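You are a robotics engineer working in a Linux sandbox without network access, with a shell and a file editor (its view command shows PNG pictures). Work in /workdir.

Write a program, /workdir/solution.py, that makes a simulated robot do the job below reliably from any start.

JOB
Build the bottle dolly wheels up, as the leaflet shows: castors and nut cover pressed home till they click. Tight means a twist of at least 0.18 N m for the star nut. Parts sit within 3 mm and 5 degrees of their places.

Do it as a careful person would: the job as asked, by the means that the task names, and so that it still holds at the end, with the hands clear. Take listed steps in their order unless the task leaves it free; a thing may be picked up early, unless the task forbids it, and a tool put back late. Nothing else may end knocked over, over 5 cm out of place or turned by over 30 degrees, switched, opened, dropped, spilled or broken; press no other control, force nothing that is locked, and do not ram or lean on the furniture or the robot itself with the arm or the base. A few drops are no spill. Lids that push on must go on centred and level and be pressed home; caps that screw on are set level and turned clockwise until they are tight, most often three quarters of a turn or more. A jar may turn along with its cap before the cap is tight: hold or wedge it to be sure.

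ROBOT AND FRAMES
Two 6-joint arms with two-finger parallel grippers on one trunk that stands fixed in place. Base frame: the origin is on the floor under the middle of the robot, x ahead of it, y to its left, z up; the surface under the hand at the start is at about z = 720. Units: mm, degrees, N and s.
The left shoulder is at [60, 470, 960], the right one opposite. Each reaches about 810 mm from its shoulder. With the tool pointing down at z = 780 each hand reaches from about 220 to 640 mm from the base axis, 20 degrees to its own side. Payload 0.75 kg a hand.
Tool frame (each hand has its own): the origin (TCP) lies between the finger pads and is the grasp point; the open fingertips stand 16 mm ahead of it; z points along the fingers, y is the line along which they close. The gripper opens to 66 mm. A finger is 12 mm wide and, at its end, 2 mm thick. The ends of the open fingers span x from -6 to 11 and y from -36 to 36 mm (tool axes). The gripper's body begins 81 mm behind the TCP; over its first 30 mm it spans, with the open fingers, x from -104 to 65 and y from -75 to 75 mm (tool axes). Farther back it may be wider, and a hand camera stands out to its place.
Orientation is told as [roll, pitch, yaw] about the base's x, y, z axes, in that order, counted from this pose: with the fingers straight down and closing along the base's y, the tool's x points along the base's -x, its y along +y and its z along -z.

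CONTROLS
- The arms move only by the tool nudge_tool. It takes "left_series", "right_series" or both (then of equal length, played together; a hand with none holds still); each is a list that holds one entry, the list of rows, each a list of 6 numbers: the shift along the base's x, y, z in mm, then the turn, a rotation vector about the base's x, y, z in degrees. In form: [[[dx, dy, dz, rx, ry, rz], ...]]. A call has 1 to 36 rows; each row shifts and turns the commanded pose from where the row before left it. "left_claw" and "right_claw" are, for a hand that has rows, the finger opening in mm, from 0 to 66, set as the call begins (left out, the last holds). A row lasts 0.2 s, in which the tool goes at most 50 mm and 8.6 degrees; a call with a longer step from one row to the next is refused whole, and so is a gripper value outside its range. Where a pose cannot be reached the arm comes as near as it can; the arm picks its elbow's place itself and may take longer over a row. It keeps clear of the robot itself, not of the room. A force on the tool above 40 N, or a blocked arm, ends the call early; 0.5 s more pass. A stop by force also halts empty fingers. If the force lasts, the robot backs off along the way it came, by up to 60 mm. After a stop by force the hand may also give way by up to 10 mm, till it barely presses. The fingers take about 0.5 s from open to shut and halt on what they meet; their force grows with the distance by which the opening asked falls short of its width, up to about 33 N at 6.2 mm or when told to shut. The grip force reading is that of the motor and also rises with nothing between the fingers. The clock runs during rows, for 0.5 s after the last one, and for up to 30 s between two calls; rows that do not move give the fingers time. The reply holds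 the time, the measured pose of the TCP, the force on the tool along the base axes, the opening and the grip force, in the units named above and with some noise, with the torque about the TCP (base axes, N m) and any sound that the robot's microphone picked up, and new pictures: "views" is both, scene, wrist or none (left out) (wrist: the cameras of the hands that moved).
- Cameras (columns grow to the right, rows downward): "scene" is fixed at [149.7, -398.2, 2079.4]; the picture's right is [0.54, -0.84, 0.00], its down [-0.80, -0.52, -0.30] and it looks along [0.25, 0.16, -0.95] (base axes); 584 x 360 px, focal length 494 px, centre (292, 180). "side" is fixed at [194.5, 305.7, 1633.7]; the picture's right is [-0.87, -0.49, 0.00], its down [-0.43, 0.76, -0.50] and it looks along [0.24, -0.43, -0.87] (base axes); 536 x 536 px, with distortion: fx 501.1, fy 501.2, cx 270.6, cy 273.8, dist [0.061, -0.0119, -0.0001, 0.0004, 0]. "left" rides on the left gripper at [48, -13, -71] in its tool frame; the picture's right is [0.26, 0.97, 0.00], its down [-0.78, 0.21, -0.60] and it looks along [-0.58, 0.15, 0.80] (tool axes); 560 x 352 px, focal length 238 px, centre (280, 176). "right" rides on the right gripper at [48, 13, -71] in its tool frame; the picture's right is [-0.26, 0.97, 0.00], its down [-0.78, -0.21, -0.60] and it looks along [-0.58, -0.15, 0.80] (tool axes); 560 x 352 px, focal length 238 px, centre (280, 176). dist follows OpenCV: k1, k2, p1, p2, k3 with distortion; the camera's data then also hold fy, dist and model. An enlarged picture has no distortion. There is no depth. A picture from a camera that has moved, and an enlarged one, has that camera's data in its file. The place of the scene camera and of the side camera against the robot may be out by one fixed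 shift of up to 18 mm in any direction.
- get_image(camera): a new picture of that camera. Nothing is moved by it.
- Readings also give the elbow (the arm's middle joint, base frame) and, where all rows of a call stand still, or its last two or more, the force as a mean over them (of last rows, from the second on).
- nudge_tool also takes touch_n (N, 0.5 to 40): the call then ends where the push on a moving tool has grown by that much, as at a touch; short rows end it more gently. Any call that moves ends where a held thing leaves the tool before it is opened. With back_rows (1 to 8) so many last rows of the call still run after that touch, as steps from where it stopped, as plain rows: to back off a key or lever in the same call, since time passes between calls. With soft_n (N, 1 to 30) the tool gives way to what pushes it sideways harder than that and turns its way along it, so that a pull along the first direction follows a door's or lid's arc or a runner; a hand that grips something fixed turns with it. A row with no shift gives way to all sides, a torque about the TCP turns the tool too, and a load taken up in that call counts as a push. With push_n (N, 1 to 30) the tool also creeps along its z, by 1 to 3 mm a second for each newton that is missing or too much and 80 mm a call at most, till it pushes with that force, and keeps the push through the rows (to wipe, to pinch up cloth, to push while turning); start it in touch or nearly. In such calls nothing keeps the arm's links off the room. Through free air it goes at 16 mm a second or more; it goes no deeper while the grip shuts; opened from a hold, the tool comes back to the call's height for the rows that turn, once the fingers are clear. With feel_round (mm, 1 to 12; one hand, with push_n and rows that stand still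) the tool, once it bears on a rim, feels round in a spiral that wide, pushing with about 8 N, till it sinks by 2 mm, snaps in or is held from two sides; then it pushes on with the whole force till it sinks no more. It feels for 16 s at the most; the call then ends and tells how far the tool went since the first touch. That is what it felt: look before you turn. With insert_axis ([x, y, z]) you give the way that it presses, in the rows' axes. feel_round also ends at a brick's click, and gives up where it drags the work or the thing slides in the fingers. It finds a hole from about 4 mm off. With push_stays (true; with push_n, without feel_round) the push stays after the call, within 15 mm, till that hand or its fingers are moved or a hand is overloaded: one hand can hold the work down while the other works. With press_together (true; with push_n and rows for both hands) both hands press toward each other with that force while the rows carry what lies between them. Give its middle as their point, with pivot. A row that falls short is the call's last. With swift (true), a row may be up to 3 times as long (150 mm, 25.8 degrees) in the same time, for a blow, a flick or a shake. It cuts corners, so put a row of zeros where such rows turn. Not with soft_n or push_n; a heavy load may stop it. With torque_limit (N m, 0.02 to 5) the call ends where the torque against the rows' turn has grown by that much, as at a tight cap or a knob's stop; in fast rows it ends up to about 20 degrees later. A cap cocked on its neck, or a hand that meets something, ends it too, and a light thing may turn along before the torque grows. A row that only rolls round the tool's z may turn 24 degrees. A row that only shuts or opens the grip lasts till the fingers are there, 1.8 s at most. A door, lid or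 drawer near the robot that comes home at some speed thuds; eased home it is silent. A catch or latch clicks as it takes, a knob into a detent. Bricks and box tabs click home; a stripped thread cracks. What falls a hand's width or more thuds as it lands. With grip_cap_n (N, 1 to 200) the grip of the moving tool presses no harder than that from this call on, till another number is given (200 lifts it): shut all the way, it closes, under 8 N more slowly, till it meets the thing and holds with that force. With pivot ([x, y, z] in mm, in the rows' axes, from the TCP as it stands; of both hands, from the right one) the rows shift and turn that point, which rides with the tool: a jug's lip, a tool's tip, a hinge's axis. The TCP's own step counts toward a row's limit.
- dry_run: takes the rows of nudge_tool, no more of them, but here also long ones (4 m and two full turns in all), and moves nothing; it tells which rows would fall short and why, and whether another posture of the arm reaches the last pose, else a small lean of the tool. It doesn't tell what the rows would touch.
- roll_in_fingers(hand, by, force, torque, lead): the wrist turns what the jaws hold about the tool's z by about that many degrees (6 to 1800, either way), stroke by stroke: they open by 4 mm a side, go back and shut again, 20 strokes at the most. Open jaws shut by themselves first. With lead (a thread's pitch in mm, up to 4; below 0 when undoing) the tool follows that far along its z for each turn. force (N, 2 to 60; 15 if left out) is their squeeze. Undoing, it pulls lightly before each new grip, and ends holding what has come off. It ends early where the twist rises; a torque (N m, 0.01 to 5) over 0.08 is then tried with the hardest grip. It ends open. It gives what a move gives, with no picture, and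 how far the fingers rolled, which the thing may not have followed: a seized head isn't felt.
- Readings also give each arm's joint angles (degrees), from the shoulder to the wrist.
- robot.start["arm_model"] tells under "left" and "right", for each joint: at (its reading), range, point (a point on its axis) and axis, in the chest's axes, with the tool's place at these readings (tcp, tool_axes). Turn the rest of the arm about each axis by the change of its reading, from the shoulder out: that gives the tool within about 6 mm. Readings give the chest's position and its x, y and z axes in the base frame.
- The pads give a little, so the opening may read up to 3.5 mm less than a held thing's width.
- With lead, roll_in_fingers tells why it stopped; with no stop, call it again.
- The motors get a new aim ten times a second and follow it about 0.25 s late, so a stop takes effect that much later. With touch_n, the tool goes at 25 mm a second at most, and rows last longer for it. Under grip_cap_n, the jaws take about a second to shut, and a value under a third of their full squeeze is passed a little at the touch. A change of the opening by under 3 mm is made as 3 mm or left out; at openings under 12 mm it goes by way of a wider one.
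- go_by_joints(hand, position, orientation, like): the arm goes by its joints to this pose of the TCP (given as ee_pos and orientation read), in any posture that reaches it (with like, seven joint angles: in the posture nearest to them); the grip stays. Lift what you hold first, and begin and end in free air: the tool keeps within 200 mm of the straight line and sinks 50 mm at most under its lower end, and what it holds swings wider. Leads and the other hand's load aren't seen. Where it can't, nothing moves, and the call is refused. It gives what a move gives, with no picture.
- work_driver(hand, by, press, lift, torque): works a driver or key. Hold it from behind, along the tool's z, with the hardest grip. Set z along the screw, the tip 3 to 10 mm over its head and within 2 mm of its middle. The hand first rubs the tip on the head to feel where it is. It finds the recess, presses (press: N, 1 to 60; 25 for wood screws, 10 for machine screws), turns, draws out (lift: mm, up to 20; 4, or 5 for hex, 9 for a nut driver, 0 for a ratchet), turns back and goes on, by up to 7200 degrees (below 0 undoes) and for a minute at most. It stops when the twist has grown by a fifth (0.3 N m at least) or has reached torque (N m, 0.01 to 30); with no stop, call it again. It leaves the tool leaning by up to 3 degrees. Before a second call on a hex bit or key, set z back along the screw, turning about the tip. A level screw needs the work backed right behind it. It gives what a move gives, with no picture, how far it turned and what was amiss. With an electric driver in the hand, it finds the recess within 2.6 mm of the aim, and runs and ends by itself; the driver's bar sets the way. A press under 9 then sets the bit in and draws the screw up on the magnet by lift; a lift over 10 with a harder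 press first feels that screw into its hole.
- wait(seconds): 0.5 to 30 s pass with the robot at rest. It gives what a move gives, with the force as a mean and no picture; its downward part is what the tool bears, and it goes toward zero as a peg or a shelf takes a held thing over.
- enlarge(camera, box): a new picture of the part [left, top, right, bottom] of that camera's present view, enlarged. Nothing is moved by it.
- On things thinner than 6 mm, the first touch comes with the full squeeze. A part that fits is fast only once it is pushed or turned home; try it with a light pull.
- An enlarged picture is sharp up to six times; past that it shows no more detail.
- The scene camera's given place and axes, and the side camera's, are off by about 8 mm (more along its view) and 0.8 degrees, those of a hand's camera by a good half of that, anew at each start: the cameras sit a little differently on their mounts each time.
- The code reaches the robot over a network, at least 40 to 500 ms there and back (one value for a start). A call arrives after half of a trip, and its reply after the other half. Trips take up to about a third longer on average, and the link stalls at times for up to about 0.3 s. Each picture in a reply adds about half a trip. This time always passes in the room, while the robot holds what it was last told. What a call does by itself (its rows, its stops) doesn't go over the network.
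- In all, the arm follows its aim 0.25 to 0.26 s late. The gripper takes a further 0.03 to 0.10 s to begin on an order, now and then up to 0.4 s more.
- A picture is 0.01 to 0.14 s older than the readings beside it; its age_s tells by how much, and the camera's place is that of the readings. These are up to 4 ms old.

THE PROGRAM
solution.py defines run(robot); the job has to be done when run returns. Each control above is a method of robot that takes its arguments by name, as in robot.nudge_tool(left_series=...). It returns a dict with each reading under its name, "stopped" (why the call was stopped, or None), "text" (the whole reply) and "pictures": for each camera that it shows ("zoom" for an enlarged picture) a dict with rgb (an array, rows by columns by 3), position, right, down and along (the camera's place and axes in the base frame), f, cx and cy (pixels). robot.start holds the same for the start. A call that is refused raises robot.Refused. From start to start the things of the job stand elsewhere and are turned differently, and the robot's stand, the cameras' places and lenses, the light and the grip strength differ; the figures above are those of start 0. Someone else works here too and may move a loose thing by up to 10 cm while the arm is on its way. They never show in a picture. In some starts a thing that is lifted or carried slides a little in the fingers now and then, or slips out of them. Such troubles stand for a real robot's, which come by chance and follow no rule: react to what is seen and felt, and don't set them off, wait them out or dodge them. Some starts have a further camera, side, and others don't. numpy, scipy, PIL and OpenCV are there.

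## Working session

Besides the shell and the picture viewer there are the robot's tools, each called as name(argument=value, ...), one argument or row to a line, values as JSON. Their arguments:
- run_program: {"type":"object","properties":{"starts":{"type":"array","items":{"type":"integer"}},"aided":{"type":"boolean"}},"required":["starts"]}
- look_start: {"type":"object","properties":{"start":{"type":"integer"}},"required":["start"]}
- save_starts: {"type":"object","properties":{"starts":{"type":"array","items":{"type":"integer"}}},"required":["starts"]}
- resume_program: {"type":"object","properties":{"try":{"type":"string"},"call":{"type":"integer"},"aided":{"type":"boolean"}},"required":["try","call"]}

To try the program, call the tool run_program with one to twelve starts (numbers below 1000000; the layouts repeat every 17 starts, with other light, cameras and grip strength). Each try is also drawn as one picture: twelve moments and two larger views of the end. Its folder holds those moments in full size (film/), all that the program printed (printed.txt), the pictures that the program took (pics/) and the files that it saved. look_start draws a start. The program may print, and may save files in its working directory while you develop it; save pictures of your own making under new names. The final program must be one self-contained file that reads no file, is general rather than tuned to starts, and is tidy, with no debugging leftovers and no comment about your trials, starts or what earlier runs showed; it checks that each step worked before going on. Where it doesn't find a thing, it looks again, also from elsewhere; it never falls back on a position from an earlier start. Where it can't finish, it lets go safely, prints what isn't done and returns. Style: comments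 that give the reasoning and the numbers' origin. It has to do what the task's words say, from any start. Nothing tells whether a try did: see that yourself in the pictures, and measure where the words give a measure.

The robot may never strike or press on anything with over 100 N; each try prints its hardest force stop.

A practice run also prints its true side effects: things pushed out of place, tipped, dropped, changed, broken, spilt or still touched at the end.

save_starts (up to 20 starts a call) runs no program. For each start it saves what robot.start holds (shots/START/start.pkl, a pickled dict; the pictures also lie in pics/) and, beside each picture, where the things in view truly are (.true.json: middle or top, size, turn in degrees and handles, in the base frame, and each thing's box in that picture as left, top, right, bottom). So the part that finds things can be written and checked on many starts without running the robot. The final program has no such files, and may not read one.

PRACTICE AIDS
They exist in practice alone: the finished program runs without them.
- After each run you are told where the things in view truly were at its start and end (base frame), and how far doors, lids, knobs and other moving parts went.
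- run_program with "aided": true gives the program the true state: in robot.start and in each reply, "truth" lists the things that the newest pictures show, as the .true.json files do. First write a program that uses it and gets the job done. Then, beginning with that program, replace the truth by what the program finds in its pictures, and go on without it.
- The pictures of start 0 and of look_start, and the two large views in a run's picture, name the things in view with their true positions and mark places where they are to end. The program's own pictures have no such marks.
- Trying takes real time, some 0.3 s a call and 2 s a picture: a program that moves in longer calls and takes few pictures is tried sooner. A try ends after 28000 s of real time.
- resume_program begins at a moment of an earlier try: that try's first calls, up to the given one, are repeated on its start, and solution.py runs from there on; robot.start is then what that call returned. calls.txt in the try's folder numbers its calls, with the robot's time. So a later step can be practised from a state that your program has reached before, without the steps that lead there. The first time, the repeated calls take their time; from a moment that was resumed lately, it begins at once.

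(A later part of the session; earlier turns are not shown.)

```bash
cd /workdir; cat src/a_geom.py src/b_shape.py src/c_parts.py
```

```text
import copy
import functools
import itertools
import re

import cv2
import numpy as np
from scipy.optimize import least_squares
from scipy.spatial import ConvexHull, cKDTree
from scipy.spatial.transform import Rotation

# ---------------------------------------------------------------------------------------------
# Geometry. Poses are 4 x 4 matrices, lengths mm, angles degrees.
# ---------------------------------------------------------------------------------------------

UP = np.array([0.0, 0.0, 1.0])
DOWN_AXES = np.diag([-1.0, 1.0, -1.0])  # the tool's axes at orientation [0, 0, 0]


def unit(v):
    v = np.asarray(v, float)
    return v / np.maximum(np.linalg.norm(v, axis=-1, keepdims=True), 1e-12)


def rot(vector):
    return Rotation.from_rotvec(np.asarray(vector, float), degrees=True).as_matrix()


def rotvec(matrix):
    return Rotation.from_matrix(matrix).as_rotvec(degrees=True)


def about(axis, angle):
    """Rotation about the x, y or z axis (0, 1, 2); the angle may be an array."""
    angle = np.radians(np.asarray(angle, float))
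    i, j = (axis + 1) % 3, (axis + 2) % 3
    m = np.zeros(angle.shape + (3, 3))
    m[..., axis, axis] = 1
    m[..., i, i] = m[..., j, j] = np.cos(angle)
    m[..., j, i] = np.sin(angle)
    m[..., i, j] = -np.sin(angle)
    return m


def rx(angle):
    return about(0, angle)


def ry(angle):
    return about(1, angle)


def rz(angle):
    return about(2, angle)


def pose(position=(0, 0, 0), axes=None):
    position = np.asarray(position, float)
    axes = np.eye(3) if axes is None else np.asarray(axes)
    t = np.zeros(np.broadcast_shapes(position.shape[:-1], axes.shape[:-2]) + (4, 4))
    t[..., :3, :3], t[..., :3, 3], t[..., 3, 3] = axes, position, 1
    return t


def inv(t):
    back = np.swapaxes(t[..., :3, :3], -1, -2)
    return pose(-(back @ t[..., :3, 3:])[..., 0], back)


def place(t, points):
    return np.asarray(points, float) @ t[:3, :3].T + t[:3, 3]


def shifted(t, shift):
    return pose(shift) @ t


def turned(t, vector, centre):
    """The pose t, turned by a rotation vector about a point."""
    return pose(centre, rot(vector)) @ pose(-np.asarray(centre, float)) @ t


def heading(v):
    return np.degrees(np.arctan2(v[..., 1], v[..., 0]))


def wrap(angle, period=360.0):
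    return (angle + period / 2) % period - period / 2


def angle_between(a, b):
    return np.degrees(np.arccos(np.clip(np.sum(unit(a) * unit(b), -1), -1, 1)))


def swing(a, b):
    """The smallest rotation vector that takes direction a to direction b."""
    return unit(np.cross(a, b)) * angle_between(a, b)


def nearest_turn(where, like, repeats):
    """A pose turned about its own z, by whole steps of so many to a turn (0: by any amount), to
    come nearest to another."""
    turn = heading((where[:3, :3].T @ like[:3, :3])[:, 0])
    return where @ pose(axes=rz(turn - wrap(turn, 360 / repeats) if repeats else turn))


def circle(radius, centre=(0, 0), start=0.0, end=360.0, step=10.0):
    a = np.radians(np.linspace(start, end, int(np.ceil(abs(end - start) / step)) + 1))
    return np.stack([np.cos(a), np.sin(a)], 1) * radius + centre


def prism(outline, low, high):
    return np.vstack([np.c_[outline, np.full(len(outline), float(z))] for z in (low, high)])


def lathe(profile, centre=(0, 0), step=10.0):
    """Corners of a body of revolution about z from its (radius, height) pairs."""
    return np.vstack([prism(circle(r, centre, step=step)[:-1], z, z) for r, z in profile])


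def box(x, y, z):
    return np.array(list(itertools.product(x, y, z)), float)


# ---------------------------------------------------------------------------------------------
# Shapes: unions of convex solids, with samples along the edges that a picture can show.
# ---------------------------------------------------------------------------------------------

PAINTS = ('yellow', 'blue', 'brown', 'dark', 'tyre', 'grey')


class Shape:
    """A part's model. Each solid is (corners, colour); each hole is the (centre, radius, normal)
    of a round rim in one of its faces, or up to 2 mm under it."""

    def __init__(self, solids, holes=(), spacing=1.5, crispness=1.0):
        self.crispness = crispness  # how much better than most shapes' its edges show
        self.corners, self.planes, self.colours, self._sketches = [], [], [], {}
        edges, skin = [], []
        for corners, colour in solids:
            hull = ConvexHull(np.unique(np.round(corners, 6), axis=0))
            self.corners.append(hull.points[hull.vertices])
            self.planes.append(np.unique(np.round(hull.equations, 5), axis=0))
            self.colours.append(colour)
            edges += self._hull_edges(hull)
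            skin.append(self._hull_skin(hull, 2 * spacing))
        for centre, radius, normal in holes:
            normal = np.array(normal, float)
            axes = rot(swing(UP, normal)) if normal[2] > -0.99 else rx(180)
            rim = np.c_[circle(radius), np.zeros(37)] @ axes.T + centre
            edges += [(a, b, normal, normal, True) for a, b in zip(rim, rim[1:])]
        self._sample_edges(edges, spacing)
        self.skin, self.skin_normals = (np.vstack(c) for c in zip(*skin))
        self.skin_colours = np.repeat(self.colours, [len(s[0]) for s in skin])
        outer = self.depth(self.skin + 0.2 * self.skin_normals) < 0
        self.skin, self.skin_normals = self.skin[outer], self.skin_normals[outer]
        self.skin_colours = self.skin_colours[outer]
        every = np.vstack(self.corners)
        self.hull = every[ConvexHull(every).vertices]
        self.centre = (every.min(0) + every.max(0)) / 2
        self.radius = np.linalg.norm(every - self.centre, axis=1).max()

    @staticmethod
    def _hull_edges(hull):
        """Edges as (end, end, normal, normal, sharp). A soft edge shows only as an outline."""
        found = []
        for face, others in enumerate(hull.neighbors):
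            for opposite, other in enumerate(others):
                n1, n2 = hull.equations[face, :3], hull.equations[other, :3]
                if other > face and n1 @ n2 < 0.9999:
                    a, b = hull.points[np.delete(hull.simplices[face], opposite)]
                    found.append((a, b, n1, n2, n1 @ n2 < 0.8))
        return found

    @staticmethod
    def _hull_skin(hull, spacing):
        """Points spread evenly over the surface, with their normals."""
        a, b, c = np.moveaxis(hull.points[hull.simplices], 1, 0)
        area = np.cumsum(np.linalg.norm(np.cross(b - a, c - a), axis=1) / 2)
        k = np.arange(int(area[-1] / spacing ** 2) + 1) + 0.5
        face = np.searchsorted(area, k / len(k) * area[-1])
        u, v = np.sqrt(k * 0.7548776662 % 1)[:, None], (k * 0.5698402910 % 1)[:, None]
        return a[face] * (1 - u) + (b[face] * (1 - v) + c[face] * v) * u, hull.equations[face, :3]

    def _sample_edges(self, edges, spacing):
        a, b, n1, n2, sharp = (np.array(c) for c in zip(*edges))
        length = np.linalg.norm(b - a, axis=1)
        count = np.maximum(1, np.round(length / spacing).astype(int))
        e = np.repeat(np.arange(len(a)), count)
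        part = np.concatenate([(np.arange(n) + 0.5) / n for n in count])[:, None]
        points = a[e] + (b - a)[e] * part
        # Drop what is buried, and seams where two solids are flush: there, material fills half
        # of a small ring round the edge.
        across = np.cross(unit(b - a), n1)[e]
        ring = circle(0.3, start=15, end=345, step=30)
        rim = (n1 == n2).all(1)[e]
        surface = points + n1[e] * (rim * np.clip(self.depth(points), 0, 2))[:, None]
        filled = sum(self.depth(surface + u * n1[e] + v * across) > 0 for u, v in ring)
        keep = (filled < len(ring)) & ~(sharp[e] & (filled == len(ring) // 2) & ~rim)
        e = e[keep]
        self.points, self.surface, self.tangents = points[keep], surface[keep], unit(b - a)[e]
        self.normals, self.sharp = np.stack([n1[e], n2[e]]), sharp[e]
        self.lengths = (length / count)[e]

    def depth(self, points, least=-4.0):
        """How far each point lies inside the shape; below 0, down to least, about how far outside."""
        depth = np.full(len(points), least)
        for corners, planes in zip(self.corners, self.planes):
            near = np.maximum(corners.min(0) - points, points - corners.max(0)).max(1) < -least
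            depth[near] = np.maximum(depth[near], -(points[near] @ planes[:, :3].T + planes[:, 3]).max(1))
        return depth

    def distance(self, points, limit):
        """About how far outside the nearest of the points is, if that is less than limit."""
        points = points[np.linalg.norm(points - self.centre, axis=1) < self.radius + max(limit, 0)]
        for corners, planes in zip(self.corners, self.planes) if len(points) else ():
            near = points[np.maximum(corners.min(0) - points, points - corners.max(0)).max(1) < limit]
            limit = (near @ planes[:, :3].T + planes[:, 3]).max(1).min(initial=limit)
        return limit

    def hides(self, eye, points, swell=-0.15):
        """Whether the shape, grown by swell, lies between the eye and each point."""
        hidden = np.zeros(len(points), bool)
        rays = eye - points
        for corners, planes in zip(self.corners, self.planes):
            middle = corners.mean(0)
            size = np.linalg.norm(corners - middle, axis=1).max() + max(swell, 0)
            off = np.linalg.norm(np.cross(middle - points, unit(rays)), axis=1)
            near = np.flatnonzero(~hidden & (off < size))
            height = points[near] @ planes[:, :3].T + planes[:, 3] - swell
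            slope = rays[near] @ planes[:, :3].T
            cut = -height / np.where(np.abs(slope) < 1e-9, 1e-9, slope)
            enters = np.where(slope < -1e-9, cut, 0).max(1, initial=0)
            leaves = np.where(slope >= -1e-9, cut, 1).min(1, initial=1)
            hidden[near] = enters < leaves
        return hidden

    def visible_edges(self, eye):
        front = np.sum(self.normals * unit(eye - self.points), 2) > 0.02
        seen = np.flatnonzero(np.where(self.sharp, front.any(0), front[0] != front[1]))
        return seen[~self.hides(eye, self.surface[seen])]

    def visible_skin(self, eye):
        seen = np.flatnonzero(np.sum(self.skin_normals * unit(eye - self.skin), 1) > 0.25)
        return seen[~self.hides(eye, self.skin[seen])]

    def sketch(self, eye):
        """A few edge and skin samples that show from about this direction, with the skin samples'
        paints and weights. They are kept, since a search asks for the same directions again."""
        key = tuple(np.round(unit(eye - self.centre) * 6).astype(int))
        if key not in self._sketches:
            eye = self.centre + unit(key) * np.linalg.norm(eye - self.centre)
            edges, skin = self.visible_edges(eye), self.visible_skin(eye)
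            groups = [skin[self.skin_colours[skin] == paint] for paint in PAINTS]
            groups = [thinned(g, min(24, int(2 * len(g) ** 0.5))) for g in groups]
            paints = np.repeat(np.arange(len(PAINTS)), [len(g) for g in groups])
            self._sketches[key] = (thinned(edges, 90), np.concatenate(groups), paints,
                                   np.full(len(paints), 1 / max(len(paints), 1)))
        return self._sketches[key]


def thinned(items, count):
    return items[np.linspace(0, len(items) - 1, min(count, len(items))).astype(int)]


# ---------------------------------------------------------------------------------------------
# The parts, with dimensions measured from close pictures. Each has its origin at the bottom, on
# its axis, and z up as it sits in the finished dolly.
# ---------------------------------------------------------------------------------------------

TABLE = 720.0  # as the task gives it; the calibration measures heights from here
TRAY_FLOOR = 4.0
ARM_RADIUS, SOCKET_X, DOLLY_RADIUS = 88.4, 49.0, 152.4
DECK = 27.0  # the height of the hub's boss and of the mounted arms
STEM, AXLE = 18.0, np.array([10.0, 0.0, 52.0])  # of a castor


def hub_solids():
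    rim, half_slot = 62.0, 15.7
    solids = [lathe([(rim, 0), (rim, 5.2)], step=6), lathe([(16.9, 5.2), (16.9, 26.8)]),
              lathe([(6.5, 26.8), (6.5, 49.4), (5.6, 51)], step=15)]
    corner = np.degrees(np.arcsin(half_slot / rim))
    wedge = np.vstack([circle(rim, start=corner, end=72 - corner, step=6),
                       circle(half_slot / np.sin(np.radians(36)), start=36, end=36)])
    for k in range(5):
        solids += [prism(wedge, 5.2, 26.6) @ rz(72 * k).T,
                   lathe([(3.95, 5.2), (3.95, 23.3), (3.3, 24.6)], (42.2, 0), step=20) @ rz(72 * k).T]
    return [(s, 'grey') for s in solids], []


def arm_solids():
    outline = np.vstack([circle(15.3, (SOCKET_X, 0), -90, 90), [(-64.4, 15.3), (-64.4, -15.3)]])
    return ([(prism(outline, 5.2, DECK), 'blue'), (lathe([(15.3, 0), (15.3, 5.2)], (SOCKET_X, 0)), 'blue')],
            [((-46.2, 0, DECK), 4.5, UP), ((SOCKET_X, 0, DECK - 1.4), 5.6, UP)])


def plate_solids():
    return ([(lathe([(52, 0), (52, 4)], step=6), 'grey'), (lathe([(18.7, 4), (18.7, 15)]), 'grey')],
            [((0, 0, 15), 7.2, UP)])


def nut_solids():
    point = np.array([(0, 0), (14.9, 8.6), (22.3, 2), (22.3, -2), (14.9, -8.6)])
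    solids = [lathe([(23, 0), (23, 2)]), lathe([(6.5, 14.5), (6.5, 21)], step=15)]
    solids += [prism(point, 2, 14.5) @ rz(60 * k).T for k in range(6)]
    return [(s, 'dark') for s in solids], []


def cover_solids():
    return [(lathe([(14, 0), (14, 8.8), (13.8, 9.5), (13.2, 10)]), 'yellow')], []


def castor_solids():
    """The wheel trails towards +x and its axle lies along y."""
    axle = AXLE[::2]
    ear = np.vstack([circle(10.5, (7.8, 49.3), 0, 180, 15), [(-12, 25), (13.6, 25)]])
    tread = [(16.9 + 3.1 * np.cos(a), side * (6 + 3.1 * np.sin(a)))
             for a in np.radians([0, 22, 45, 68, 90]) for side in (1, -1)]
    sideways = [(prism(ear, 11.1, 13.8), 'dark'), (prism(ear, -11.1, -13.8), 'dark'),
                (lathe(tread, axle), 'tyre'), (lathe([(13.5, -9.5), (13.5, 9.5)], axle), 'yellow'),
                (lathe([(3, -14.8), (3, 14.8)], axle, 30), 'steel')]
    solids = [(corners @ rx(90).T, paint) for corners, paint in sideways]
    return solids + [(lathe([(4.3, 0), (5.5, 1.5), (5.5, STEM)], step=20), 'steel'),
                     (lathe([(13, STEM), (13, 23.6)], step=15), 'steel'),
                     (box((-12, 13.6), (-11.1, 11.1), (25, 27.7)), 'dark')], []


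def tray_solids():
    solids = [box((-155.5, 155.5), (-103.5, 103.5), (0, TRAY_FLOOR))]
    for side in (1, -1):
        solids += [box((side * 155.5, side * 153.5), (-103.5, 103.5), (TRAY_FLOOR, 11)),
                   box((-153.5, 153.5), (side * 103.5, side * 101.5), (TRAY_FLOOR, 11))]
    return [(s, 'brown') for s in solids], []


def rack_solids():
    """The tray that also holds the block with the castors' holes."""
    holes = [(34.7, -62), (34.7, 0), (34.7, 62), (106.5, -31), (106.5, 31)]
    return (tray_solids()[0] + [(box((9.4, 134.4), (-97.3, 97.3), (TRAY_FLOOR, 24)), 'wood')],
            [((x, y, 24), 6, UP) for x, y in holes])


class Kind:
    """A kind of thing: its model, how often it repeats in a turn about z (0: it is round), and
    its usual and its rare stances, each as groups of (turns, height of what it stands on)."""

    def __init__(self, name, model, spacing, repeats, usual, rare=(), crispness=1.0):
        self.name, self.model, self.repeats = name, model, repeats
        self.shape = Shape(*model, spacing, crispness)
        self.usual, self.rare = ([pose([0, 0, TABLE + floor - (self.shape.hull @ r[2]).min()], r)
                                  for turns, floor in groups for r in turns] for groups in (usual, rare))

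    def nearest_twin(self, where, like):
        """Of the poses that look the same as this one, the one nearest to another."""
        return nearest_turn(where, like, self.repeats)


def yawed(step, leans=(np.eye(3),), span=360):
    return [rz(a) @ lean for a in np.arange(0, span, step) for lean in leans]


LEVEL = [np.eye(3)]
LYING = yawed(15, [ry(tilt) @ rz(roll) for tilt in (70, 90, 110) for roll in range(0, 360, 30)])
HUB = Kind('hub', hub_solids(), 1.5, 5, [(yawed(8, span=72), 0)])
# A loose arm slopes by nearly 3 degrees, since its round end stands on the socket's boss.
ARM = Kind('arm', arm_solids(), 1.5, 1, [(yawed(6, [ry(-2.6)]), 3)],
           [(yawed(6, [rx(90), rx(-90), rx(180)]), 2), (yawed(6), 20), (yawed(6, [ry(12), ry(-14)]), 0)], 1.15)
PLATE = Kind('clamp plate', plate_solids(), 1.5, 0, [(LEVEL, 4)], [(LEVEL, 26), (yawed(30, [rx(12)]), 2)])
NUT = Kind('star nut', nut_solids(), 1.0, 6, [(yawed(12, span=60), 4)],
           [(yawed(12, span=60), 28), (yawed(30, [rx(158), rx(90)]), 2)])
COVER = Kind('nut cover', cover_solids(), 1.0, 0, [(LEVEL, 4)], [(LEVEL, 28), (yawed(20, [rx(90)], 180), 2)])
CASTOR = Kind('castor', castor_solids(), 1.0, 1, [(yawed(15), 6), (LYING, 2)], [(LYING, 24)])
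TRAY = Kind('arm tray', tray_solids(), 4.0, 2, [(yawed(4, span=180), 0)])
RACK = Kind('castor tray', rack_solids(), 4.0, 1, [(yawed(4), 0)])


def assembly(members):
    """The kind of thing that (kind, pose) pairs make together."""
    solids = [(place(at, corners), paint) for kind, at in members for corners, paint in kind.model[0]]
    holes = [(place(at, centre), radius, at[:3, :3] @ normal)
             for kind, at in members for centre, radius, normal in kind.model[1]]
    return Kind('dolly', (solids, holes), 2.0, 1, [(yawed(3), 0)])


# The gripper in its tool frame, from the task's figures and from pictures of it. A finger is a
# wedge whose inner face, at y = 0, leans outward behind the pad.
FINGER_CORNERS = np.vstack([box((-6, 6), (0, 2), (16,)), box((-11, 12), (0, 9), (-2,)),
                            box((-22, 25), (3, 24), (-40,)), box((-28, 33), (4, 27), (-52, -66)),
                            box((-24, 28), (4, 27), (-80,))])
FINGERS = [Shape([(FINGER_CORNERS * [1, side, 1], 'dark')], spacing=2.5) for side in (1, -1)]
PALM = Shape([(box((-37, 37), (-79, 79), (-108, -78)), 'dark'),    # the fingers' rail
              (box((-40, 40), (-32, 32), (-235, -108)), 'dark'),   # the wrist
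              (box((-113, -40), (-29, 29), (-153, -106)), 'dark'),  # the bracket behind
              (box((37, 69), (-26, 26), (-97, -70)), 'dark')],     # the camera
             spacing=6.0)
FOREARM = Shape([(box((-40, 40), (-40, 40), (-330, 30)), 'dark')], spacing=10.0)
# The deck that the arms stand on reaches out over the table's edge.
ROBOT_DECK = Shape([(box((-260, 188), (-610, 610), (780, 836)), 'dark')], spacing=60.0)
# The leaflet is an A3 card that leans back by 27 degrees; this wall, leaning by 20, stands for it.
WALL = Shape([(box((0, 200), (-330, 330), (-100, 330)) @ ry(20).T, 'white')], spacing=60.0)
```

```bash
cd /workdir; cat src/d_vision.py src/e_hand.py
```

```text
# ---------------------------------------------------------------------------------------------
# Vision: parts are found by matching their models' edges and colours to a picture.
# ---------------------------------------------------------------------------------------------

def ramp(value, low, high):
    return np.clip((value - low) / (high - low), 0, 1)


def camera_pose(data):
    u, _, v = np.linalg.svd(np.array([data['right'], data['down'], data['along']]).T)
    return pose(data['position'], u @ v)


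def sample(image, pixels):
    pixels = pixels.astype(np.float32)
    return cv2.remap(image, pixels[..., 0], pixels[..., 1], cv2.INTER_LINEAR,
                     borderMode=cv2.BORDER_REPLICATE)


class View:
    """A camera's lens and pose, and the (shape, pose) pairs that may be in the way of what is
    looked for."""

    def __init__(self, data, camera, blockers=()):
        self.pose, self.blockers = camera, list(blockers)
        self.f, self.centre = data['f'], np.array([data['cx'], data['cy']]) - 0.5
        self.size = np.array(data['rgb'].shape[1::-1])

    def project(self, points):
        v = (points - self.pose[:3, 3]) @ self.pose[:3, :3]
        return v[..., :2] / np.maximum(v[..., 2:], 1e-3) * self.f + self.centre

    def shows(self, points):
        """Which of the points are in the frame and not hidden."""
        pixels = self.project(points)
        free = ((pixels > 3) & (pixels < self.size - 4)).all(1)
        for shape, where in self.blockers:
            back = inv(where)
            free[free] = ~shape.hides(place(back, self.pose[:3, 3]), place(back, points[free]), 0.8)
        return free

    def scale(self, point):
        """Pixels per mm at a point."""
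        return self.f / max((point - self.pose[:3, 3]) @ self.pose[:3, 2], 1)


class Picture(View):
    """A view with its undistorted image."""

    def __init__(self, data, camera, blockers=()):
        super().__init__(data, camera, blockers)
        self.rgb = data['rgb']
        # On a log scale an edge is as strong in shade as in sunlight.
        self.log = cv2.GaussianBlur(np.log(self.rgb.astype(np.float32) + 25), (0, 0), 0.8)

    def colours(self):
        """For each paint, how well each pixel suits it. The ranges overlap generously, for the
        light's colour and strength vary."""
        r, g, b = np.moveaxis(cv2.GaussianBlur(self.rgb.astype(np.float32) + 8, (0, 0), 0.8), 2, 0)
        warmth, gold, light = (r - b) / (r + b), (g - b) / (g + b), (r + g + b) / 3
        neutral = ramp(warmth, 0.30, 0.20) * ramp(warmth, -0.22, -0.12)
        return {'yellow': ramp(gold + 0.12 * ramp(r, 225, 255), 0.21, 0.31) * ramp(r, 70, 110),  # glare pales it
                'blue': ramp(warmth, -0.10, -0.22) * ramp(gold, -0.02, -0.07),
                'brown': ramp(warmth, 0.10, 0.18) * ramp(gold, 0.34, 0.26),
                'dark': ramp(light, 115, 80) * ramp(np.abs(warmth), 0.36, 0.24),
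                'tyre': neutral * ramp(light, 45, 70) * ramp(light, 190, 150),
                'grey': neutral * ramp(light, 60, 95)}

    def behind(self, blockers):
        """The same picture, knowing of more things in the way."""
        picture = copy.copy(self)
        picture.colours, picture.blockers = self.colours, self.blockers + list(blockers)
        return picture


def offset(a, b, centre):
    """Shift and turn, about the body's point centre, that take pose b to pose a."""
    return np.r_[place(a, centre) - place(b, centre), rotvec(a[:3, :3] @ b[:3, :3].T)]


def moved(t, step, centre):
    return shifted(turned(t, step[3:], place(t, centre)), step[:3])


class Sighting:
    """A fitted pose. edges and colour are the shares of the visible edges and surface that the
    picture bears out, seen is the share of the edges that were in view, and information is the
    inverse covariance of the pose that the picture alone gives."""

    def __init__(self, where, edges=0.0, colour=0.0, seen=0.0, information=None):
        self.pose, self.edges, self.colour, self.seen = where, edges, colour, seen
        self.information = information

    @property
    def score(self):
        return (2 * self.edges + self.colour) / 3


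def edge_evidence(picture, shape, where, reach):
    """Searches across each visible model edge for steps in brightness. Returns the places of
    the steps (pixels), their strengths (0 to 1), how a change of pose moves each edge, each
    sample's length in pixels, and the share of the edges in view."""
    index = shape.visible_edges(place(inv(where), picture.pose[:3, 3]))
    free = picture.shows(place(where, shape.points[index]))
    seen = shape.lengths[index][free].sum() / max(shape.lengths[index].sum(), 1e-9)
    index = index[free]
    if len(index) < 12:
        return None
    points = place(where, shape.points[index])
    pixels = picture.project(points)
    along = (picture.project(points + 0.1 * shape.tangents[index] @ where[:3, :3].T) - pixels) * 10
    lengths, along = np.linalg.norm(along, axis=1) * shape.lengths[index], unit(along)
    across = along[:, ::-1] * [1, -1]
    steps = np.arange(-reach - 2, reach + 3)
    line = pixels[:, None] + steps[:, None] * across[:, None]
    profile = sum(sample(picture.log, line + k * along[:, None]) for k in (-1.5, 0, 1.5)) / 3
    slope = np.linalg.norm(profile[:, 2:] - profile[:, :-2], axis=2) / 2
    a, b, c = slope[:, :-2], slope[:, 1:-1], slope[:, 2:]
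    peak = (b > a) & (b >= c)
    places = steps[2:-2] + peak * 0.5 * (a - c) / np.minimum(a - 2 * b + c, -1e-9)
    strengths = peak * b ** 2 / (b ** 2 + 0.03 ** 2)  # 0.03 a pixel is well over the grain
    v = place(inv(picture.pose), points)
    pull = np.c_[across, -np.sum(across * v[:, :2], 1) / v[:, 2]] * picture.f / v[:, 2:]
    pull = pull @ picture.pose[:3, :3].T
    jacobian = np.c_[pull, np.radians(np.cross(points - place(where, shape.centre), pull))]
    return places, strengths, jacobian, lengths, seen


def colour_match(picture, shape, where):
    index = shape.visible_skin(place(inv(where), picture.pose[:3, 3]))
    index = index[picture.shows(place(where, shape.skin[index]))]
    pixels = picture.project(place(where, shape.skin[index]))
    shares, weights = [0.0], [1e-3]
    for paint, suits in picture.colours.items():
        own = pixels[shape.skin_colours[index] == paint]
        if len(own):
            shares.append(sample(suits, own[None]).mean())
            weights.append(len(own) ** 0.5)  # small patches tell as much as they can
    return np.average(shares, weights=weights)


def fit(picture, shape, where, spread, prior=None, capture=4.0):
    """Fits a pose to the picture's edges, from at most about capture mm off. The edges pull
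    first from afar and then from ever nearer. spread is the doubt about the prior pose: six
    standard deviations along and about the base's axes, or a covariance."""
    prior = where if prior is None else prior
    spread = np.asarray(spread, float)
    stiffness = np.diag(spread ** -2) if spread.ndim == 1 else np.linalg.inv(spread)
    widest = np.clip(capture * picture.scale(place(where, shape.centre)) / 1.5, 1.5, 14)
    for width in np.geomspace(widest, 1.0, 2 + int(np.log(widest) / np.log(1.7))):
        evidence = edge_evidence(picture, shape, where, int(2.5 * width + 2))
        if evidence is None:
            return Sighting(where)
        places, strengths, jacobian, lengths, seen = evidence
        pull_back, step = stiffness @ offset(prior, where, shape.centre), np.zeros(6)
        for _ in range(6):
            votes = strengths * np.exp(-0.5 * ((places - (jacobian @ step)[:, None]) / width) ** 2)
            total = votes.sum(1)
            # Errors along an edge go together: count one measurement for every 20 pixels.
            weights = total / (total + 0.3) * lengths / 20 / (0.7 * width) ** 2
            information = jacobian.T @ (jacobian * weights[:, None])
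            targets = np.sum(votes * places, 1) / (total + 1e-9)
            step = np.linalg.solve(information + stiffness, jacobian.T @ (weights * targets) + pull_back)
        where = moved(where, step, shape.centre)
    support = (strengths * np.exp(-0.5 * ((places - (jacobian @ step)[:, None]) / 1.2) ** 2)).max(1)
    return Sighting(where, np.average(support, weights=lengths) / shape.crispness,
                    colour_match(picture, shape, where), seen, information)


def plan_features(picture, centre, height, half, grain):
    """The picture as seen on a level plane at this height, in cells of grain mm: eight layers
    for edges by their direction, then one for each paint."""
    ticks = np.arange(-half, half + 1) * grain
    grid = np.stack([*np.meshgrid(ticks + centre[0], ticks + centre[1], indexing='ij'),
                     np.full((len(ticks),) * 2, height)], -1)
    pixels = picture.project(grid)
    blur = max(0.3, 0.4 * grain * picture.scale(np.r_[centre[:2], height]))
    plan = sample(cv2.GaussianBlur(picture.log, (0, 0), blur), pixels)
    gx, gy = cv2.Sobel(plan, -1, 0, 1) / 8, cv2.Sobel(plan, -1, 1, 0) / 8
    energy = np.sum(gx * gx + gy * gy, 2) + 0.04 ** 2
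    c, s = np.sum(gx * gx - gy * gy, 2) / energy, np.sum(2 * gx * gy, 2) / energy
    edges = [np.maximum(c * np.cos(a) + s * np.sin(a), 0) ** 2 for a in np.arange(8) * np.pi / 4]
    edges = np.array([cv2.GaussianBlur(cv2.dilate(e.astype(np.float32), None), (0, 0), 0.8) for e in edges])
    paints = [sample(cv2.GaussianBlur(p, (0, 0), blur), pixels) for p in picture.colours.values()]
    # Print and clutter have edges in all directions, so only the excess in one direction counts.
    layers = np.concatenate([1.5 * (edges - 0.7 * edges.mean(0)), paints]).astype(np.float32)
    coarse = grid[::4, ::4]
    free = picture.shows(coarse.reshape(-1, 3)).reshape(coarse.shape[:2])
    hidden = ~np.kron(free, np.ones((4, 4), bool))[:len(ticks), :len(ticks)]
    layers[:8, hidden], layers[8:, hidden] = 0.15, 0.3
    return layers


def template(picture, shape, where, height, grain):
    """The layers, cells (from the shape's centre) and weights at which plan_features should be
    high when the shape has this pose."""
    eye, middle = picture.pose[:3, 3], place(where, shape.centre)
    edges, skin, paints, weights = shape.sketch(place(inv(where), eye))

    def on_plane(points):
        points = place(where, points)
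        return (eye + (points - eye) * (height - eye[2]) / (points[:, 2:] - eye[2]) - middle)[:, :2]

    spots = on_plane(shape.points[edges])
    ways = heading(on_plane(shape.points[edges] + 0.1 * shape.tangents[edges]) - spots) + 90
    layers = np.r_[np.round(ways / 22.5) % 8, 8 + paints].astype(int)
    cells = np.round(np.vstack([spots, on_plane(shape.skin[skin])]) / grain).astype(int)
    return layers, cells, np.r_[np.full(len(edges), 0.6 / len(edges)), 0.4 * weights].astype(np.float32)


def sweep(picture, shape, stances, centre, reach, count):
    """Tries each stance (a pose, of which the turn and height count) at every place within
    reach of centre, and returns the count best as (score, pose)."""
    grain = np.clip(shape.radius / 22, 1.0, 2.5)
    height = np.mean([place(s, shape.centre)[2] for s in stances])
    # One template serves for a tile so small that the view's direction changes by 10 degrees.
    distance = np.linalg.norm(picture.pose[:3, 3] - [*centre[:2], height])
    tiles = int(np.ceil(reach / (0.18 * distance)))
    span = int(np.ceil(reach / tiles / grain / 2)) * 2
    rim = int(2.2 * shape.radius / grain)
    half = span + rim
    i, j = (a.ravel() for a in np.meshgrid(*[np.arange(-span, span + 1, 2 if reach > 15 else 1)] * 2))
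    found = []
    for tile in itertools.product((np.arange(tiles) * 2 + 1 - tiles) * reach / tiles, repeat=2):
        middle = np.r_[np.asarray(centre[:2]) + tile, height]
        corners = middle + box((-span * grain, 0, span * grain), (-span * grain, 0, span * grain), (0,))
        if not picture.shows(corners).any():
            continue
        layers, side = plan_features(picture, middle, height, half, grain).ravel(), 2 * half + 1
        best, which, poses = np.full(len(i), -1.0), np.zeros(len(i), int), []
        for k, stance in enumerate(stances):
            poses.append(shifted(stance, [*(middle - place(stance, shape.centre))[:2], 0]))
            kinds, cells, weights = template(picture, shape, poses[-1], height, grain)
            cells = np.clip(cells, -rim, rim) + half
            scores = layers[(i * side + j)[:, None] + ((kinds * side + cells[:, 0]) * side + cells[:, 1])] @ weights
            top = scores.argmax()
            found.append((scores[top], shifted(poses[k], [i[top] * grain, j[top] * grain, 0])))
            which[scores > best], best = k, np.maximum(best, scores)
        for _ in range(count):
            top = best.argmax()
            found.append((best[top], shifted(poses[which[top]], [i[top] * grain, j[top] * grain, 0])))
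            best[np.hypot(i - i[top], j - j[top]) * grain < 14] = -1
    return sorted(found, key=lambda f: -f[0])


# ---------------------------------------------------------------------------------------------
# The arms. Link lengths and joint ranges are those of robot.start["arm_model"].
# ---------------------------------------------------------------------------------------------

SHOULDERS = {'left': np.array([60.0, 470.0, 960.0]), 'right': np.array([60.0, -470.0, 960.0])}
LENSES = {'left': np.array([48.1, -12.7, -71.0]), 'right': np.array([48.1, 12.7, -71.0])}  # in the tool's frame
UPPER_ARM, FOREARM_LENGTH, HAND_LENGTH = np.array([60.0, 0.0, 300.0]), 300.0, 199.7
# The ranges less a margin, which also keeps the elbow and the wrist from standing straight.
LOWEST, HIGHEST = np.array([-120, -45, 26, -150, 14, -171]), np.array([120, 67, 150, 150, 120, 171])
# How far each joint trails its aim because of friction, as measured in free air.
PLAY = np.array([0.22, 0.6, 0.45, 0.14, 0.12, 0.3])
STIFFNESS = np.array([60, 265, 227, 10, 37, 10])  # N m per radian


class Setback(Exception):
    """A step did not work; it may be worth another attempt."""


class NoGrip(Setback):
    """A hand cannot get at a thing as it lies."""


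class Lost(Setback):
    """A thing has left the fingers, or is not to be seen near its last place."""

    def __init__(self, thing):
        super().__init__(f'lost track of the {thing.kind.name}')
        self.thing = thing


def forearm(side, q):
    """The forearm's pose, with its origin at the wrist."""
    upper = rz(q[..., 0]) @ ry(q[..., 1])
    lower = upper @ ry(q[..., 2])
    return pose(SHOULDERS[side] + upper @ UPPER_ARM + lower[..., 2] * FOREARM_LENGTH, lower)


def forward(side, q):
    wrist = pose(axes=rz(q[..., 3]) @ ry(q[..., 4]) @ rz(q[..., 5]))
    return forearm(side, q) @ wrist @ pose([0, 0, HAND_LENGTH])


def inverse(side, t):
    """The joint angles, elbow up and wrist bent down, for tool poses. Where a pose is too far,
    the elbow comes out straight, which is outside its range."""
    w = t[..., :3, 3] - t[..., :3, 2] * HAND_LENGTH - SHOULDERS[side]
    upper, kink = np.linalg.norm(UPPER_ARM), np.arctan2(UPPER_ARM[0], UPPER_ARM[2])
    cosine = (np.sum(w * w, -1) - upper ** 2 - FOREARM_LENGTH ** 2) / (2 * upper * FOREARM_LENGTH)
    bend = np.arccos(np.clip(cosine, -1, 1))
    pitch = (np.arctan2(np.hypot(w[..., 0], w[..., 1]), w[..., 2])
             - np.arctan2(FOREARM_LENGTH * np.sin(bend), upper + FOREARM_LENGTH * np.cos(bend)))
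    a, b, c = heading(w), np.degrees(pitch - kink), np.degrees(bend + kink)
    m = np.swapaxes(rz(a) @ ry(b + c), -1, -2) @ t[..., :3, :3]
    return np.stack([a, b, c, heading(m[..., 2]), np.degrees(np.arccos(np.clip(m[..., 2, 2], -1, 1))),
                     heading(m[..., 2, :] * [-1, 1, 1])], -1)


def sag(q):
    """How far its own weight bends the shoulder and the elbow, as measured in free air."""
    upper, lower = np.sin(np.radians([q[1] + 11, q[1] + q[2]]))
    return np.array([0, 0.9 * upper + 0.42 * lower, 0.47 * lower, 0, 0, 0])


def bend(side, q, force):
    """How far beyond a posture the joints must aim for the tool to push with a force there."""
    levers = (forward(side, q + 0.01 * np.eye(6)) - forward(side, q))[:, :3, 3] / np.radians(0.01)
    return np.degrees(levers @ force / 1000 / STIFFNESS)


def strain(q):
    """A cost for postures near the ends of the joints' ranges; infinite beyond them."""
    room = np.minimum(q - LOWEST, HIGHEST - q) / [10, 8, 16, 30, 20, 12]
    return np.where((room > 0).all(-1), np.sum(np.clip(1 - room, 0, 1) ** 2, -1), np.inf)


class Hand:
    """One arm. q is what its joints read; the true angles are q + offsets, and base is a
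    shift that makes it agree with the other arm. aim is the posture that its motors were last
    given, from which the next rows are counted."""

    def __init__(self, robot, side):
        self.robot, self.side = robot, side
        self.offsets, self.base = np.zeros(6), np.zeros(3)
        # The thing in the fingers, its pose in the tool's frame, its width between them, and the
        # sort of grip.
        self.load, self.hold, self.girth, self.grips = None, None, 0.0, None
        self.clicked = False  # whether a click was heard since the fingers shut
        # The readings and the camera's data tell the tool's place up to 1.2 mm apart, by a fixed bias.
        self.lens, self.bias = robot.start['pictures'][side], np.zeros(3)
        self.take(robot.start)
        self.bias = camera_pose(self.lens)[:3, 3] - place(self.tool, LENSES[side])
        self.take(robot.start)
        self.mount = self.given_mount = inv(self.tool) @ camera_pose(self.lens)
        self.aim, self.opening = self.q - sag(self.q), self.width

    def take(self, reply):
        """Takes over the readings of a reply."""
        axes = Rotation.from_euler('xyz', reply[self.side + '_orientation'], degrees=True).as_matrix()
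        self.read(pose(reply[self.side + '_ee_pos'] + self.bias, axes @ DOWN_AXES))
        self.width = reply[self.side + '_grip_width']
        self.force = np.array(reply[self.side + '_wrist_force'])
        self.moment = np.array(reply[self.side + '_moment'])
        self.stopped = reply.get('stopped')
        self.clicked |= bool(re.search('heard:.*(snap|click)', reply.get('text', '')))

    def read(self, tool):
        self.q = inverse(self.side, tool)
        if self.load:
            self.load.pose = self.tool @ self.hold

    @property
    def tool(self):
        return self.tool_at(self.q)

    def tool_at(self, q):
        return shifted(forward(self.side, q + self.offsets), self.base)

    def joints(self, tool):
        return inverse(self.side, shifted(tool, -self.base)) - self.offsets

    def strain(self, tool):
        q = self.joints(tool)
        return np.where(q[..., 2] + self.offsets[2] > 22, strain(q), np.inf)

    def play(self, aims, rest=0, opening=None, **options):
        """Sends the motors through these aims, then holds still for some rows. Returns whether
        all rows ran."""
        poses = forward(self.side, np.array([self.aim, *aims]))
        rows = [np.round(offset(b, a, np.zeros(3)), 4).tolist() for a, b in zip(poses, poses[1:])]
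        rows += [[0.0] * 6] * rest
        if opening is not None:
            self.opening = options[self.side + '_claw'] = float(np.clip(opening, 0, 66))
        for first in range(0, len(rows), 36):
            self.take(self.robot.nudge_tool(**{self.side + '_series': [rows[first:first + 36]]}, **options))
            if self.stopped:  # the robot then aims at where the hand is
                self.aim = self.q
                return False
        self.aim = np.array([self.aim, *aims])[-1]
        return True

    def in_rows(self, aims, pace):
        """These aims with as many more between them as keep the rows within pace mm, and within
        the 8.6 degrees that a row may turn."""
        rows = [self.aim]
        for aim in aims:
            last = rows[-1]
            for count in itertools.count(1):
                part = np.linspace(last, aim, count + 1)
                poses = forward(self.side, part)
                turns = Rotation.from_matrix(poses[1:, :3, :3] @ np.swapaxes(poses[:-1, :3, :3], 1, 2))
                if (np.linalg.norm(np.diff(poses[:, :3, 3], axis=0), axis=1).max() <= pace
                        and np.degrees(turns.magnitude().max()) <= min(8.4, 2 + pace / 3)):
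                    break
            rows += list(part[1:])
        return rows[1:]

    def follow(self, path, pace=45.0, rest=0, opening=None):
        """Goes through these postures in free air, aiming off by each joint's sag and play."""
        aims, last, lead = [], self.q, np.clip((self.aim + sag(self.q) - self.q) / PLAY, -1, 1)
        for q in path:
            lead = np.clip(lead + (q - last) / 0.15, -1, 1)
            aims.append(q - sag(q) + lead * PLAY)
            last = q
        self.check(self.play(self.in_rows(aims, pace), rest, opening))
        # In free air the true aim is within the play of the reading; this keeps the count honest.
        self.aim = np.clip(self.aim, *(self.q - sag(self.q) + side * 1.3 * PLAY for side in (-1, 1)))

    def check(self, completed):
        if self.load and self.width < self.girth - 6:
            thing, self.load = self.load, None
            raise Lost(thing)
        if not completed:
            raise Setback(f'the {self.side} hand was stopped: {self.stopped}')

    def straight(self, tool, step=25.0):
        """The postures along a straight line from here to a pose."""
        change = offset(tool, self.tool, np.zeros(3))
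        count = int(max(np.linalg.norm(change[:3]) / step, np.linalg.norm(change[3:]) / 7)) + 1
        return [self.joints(moved(self.tool, change * k / count, np.zeros(3))) for k in range(1, count + 1)]

    def shift(self, *steps, pace=8.0, rest=1, **options):
        """Shifts the aim without turning it. Against something, each mm gives about a newton."""
        poses, at = [], forward(self.side, self.aim)
        for step in steps:
            count = int(np.linalg.norm(step) / pace) + 1
            poses += [shifted(at, np.multiply(step, k / count)) for k in range(1, count + 1)]
            at = poses[-1]
        return self.play(inverse(self.side, np.array(poses)), rest, **options)

    def relax(self):
        """Aims at where the hand is, so that it neither pushes nor jumps when it lets go."""
        self.play(self.in_rows([self.q - sag(self.q)], 8.0), 1)

    def press(self, tools, push, pace=6.0, **options):
        """Goes through poses at which something holds the tool up, pushing down with a force.
        Aiming the tool deeper would also tilt it, as the shoulder gives more than the wrist; so
        each joint aims ahead by its own share."""
        aims = [q - sag(q) + bend(self.side, q, -push * UP) for q in self.joints(np.array(tools))]
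        return self.play(self.in_rows(aims, pace), 2, **options)

    def axes_of_approach(self, tool, way):
        """Sideways, outward from the shoulder, and way itself, bent a little if that spares
        the elbow from dragging."""
        outward = unit(forearm(self.side, self.joints(tool))[:3, 3] - SHOULDERS[self.side])
        if abs(way @ outward) < 0.1:
            way = unit(way - outward * (way @ outward))
        return np.array([unit(np.cross(outward, way)), unit(outward - way * (way @ outward)), way])

    def run_up(self, aim, axes):
        """Backs off and comes up to an aim. The swerve leaves the waist and the elbow free of
        tension, and the straight part takes up the shoulder's play."""
        stops = [shifted(aim, np.dot([swerve, swerve, -back], axes))
                 for back, swerve in ((22, -5), (22, -5), (16, 1.5), (12, 1.5), (8, 0), (4, 0), (0, 0))]
        first, *others = inverse(self.side, np.array(stops))
        self.check(self.play([*self.in_rows([first], 25.0), *others]))

    def line_up(self, tool, way, distance, point=(0, 0, 0), within=0.5):
        """Gets ready to move a point of the tool into this pose, along way, from a distance.
        Returns the step that then remains.

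        Friction lets the hand stop some mm off, and swallows small corrections or even reverses
        them. But the same run-up gives the same miss; so the hand repeats its run-up, aiming off
        by the last miss."""
        axes = self.axes_of_approach(tool, way)
        start = shifted(tool, -axes[2] * distance)
        goal = self.joints(start)
        lead = np.clip((goal - self.joints(shifted(start, -8 * axes[2]))) / PLAY, -1, 1) * PLAY
        aim, gain = forward(self.side, goal - sag(goal) + lead), 1.0
        for attempt in range(8):
            self.run_up(aim, axes)
            miss = offset(start, self.tool, point)
            if attempt < 2 and np.linalg.norm(miss[3:]) > 0.9:  # turns go in steps of over half a degree
                aim = moved(aim, miss, point)
            elif np.all(np.abs(axes[:2] @ miss[:3]) < np.array([1, 1.8]) * within * (1 + attempt / 6)):
                break
            else:  # run-ups scatter by 0.4 mm, so later misses count for less
                aim, gain = shifted(aim, gain * miss[:3]), max(0.4, 0.6 * gain)
        return axes[2] * (axes[2] @ offset(tool, self.tool, point)[:3])

    def grip(self, opening, **options):
        self.play([], 1, opening, **options)

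    def fingers(self, tool=None, opening=None):
        tool, opening = self.tool if tool is None else tool, self.width if opening is None else opening
        return [(finger, tool @ pose([0, side * opening / 2, 0])) for finger, side in zip(FINGERS, (1, -1))]

    def body(self, q):
        return [(PALM, self.tool_at(q)), (FOREARM, shifted(forearm(self.side, q + self.offsets), self.base))]

    def picture(self, points):
        """A picture from this hand's camera, enlarged about these points. Its data tell the
        present pose."""
        data = enlarged(self.robot, self.side, self.lens, self.tool @ self.mount, points)
        self.read(camera_pose(data) @ inv(self.given_mount))
        return Picture(data, self.tool @ self.mount, self.fingers())


def enlarged(robot, name, lens, camera, points):
    """The part of a camera's view that holds these points. Enlarged pictures are free of
    distortion and stay sharp up to six times."""
    size, v = np.array(lens['rgb'].shape[1::-1], float), place(inv(camera), points)
    pixels = np.clip(v[:, :2] / np.maximum(v[:, 2:], 5) * lens['f'] + [lens['cx'], lens['cy']], 0, size)
    half = size / 2 * np.clip(np.max(np.ptp(pixels, axis=0) / size), 1 / 6, 1)
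    middle = np.clip((pixels.min(0) + pixels.max(0)) / 2, half, size - half)
    reply = robot.enlarge(camera=name, box=np.r_[middle - half, middle + half].round(1).tolist())
    return reply['pictures']['zoom']
```

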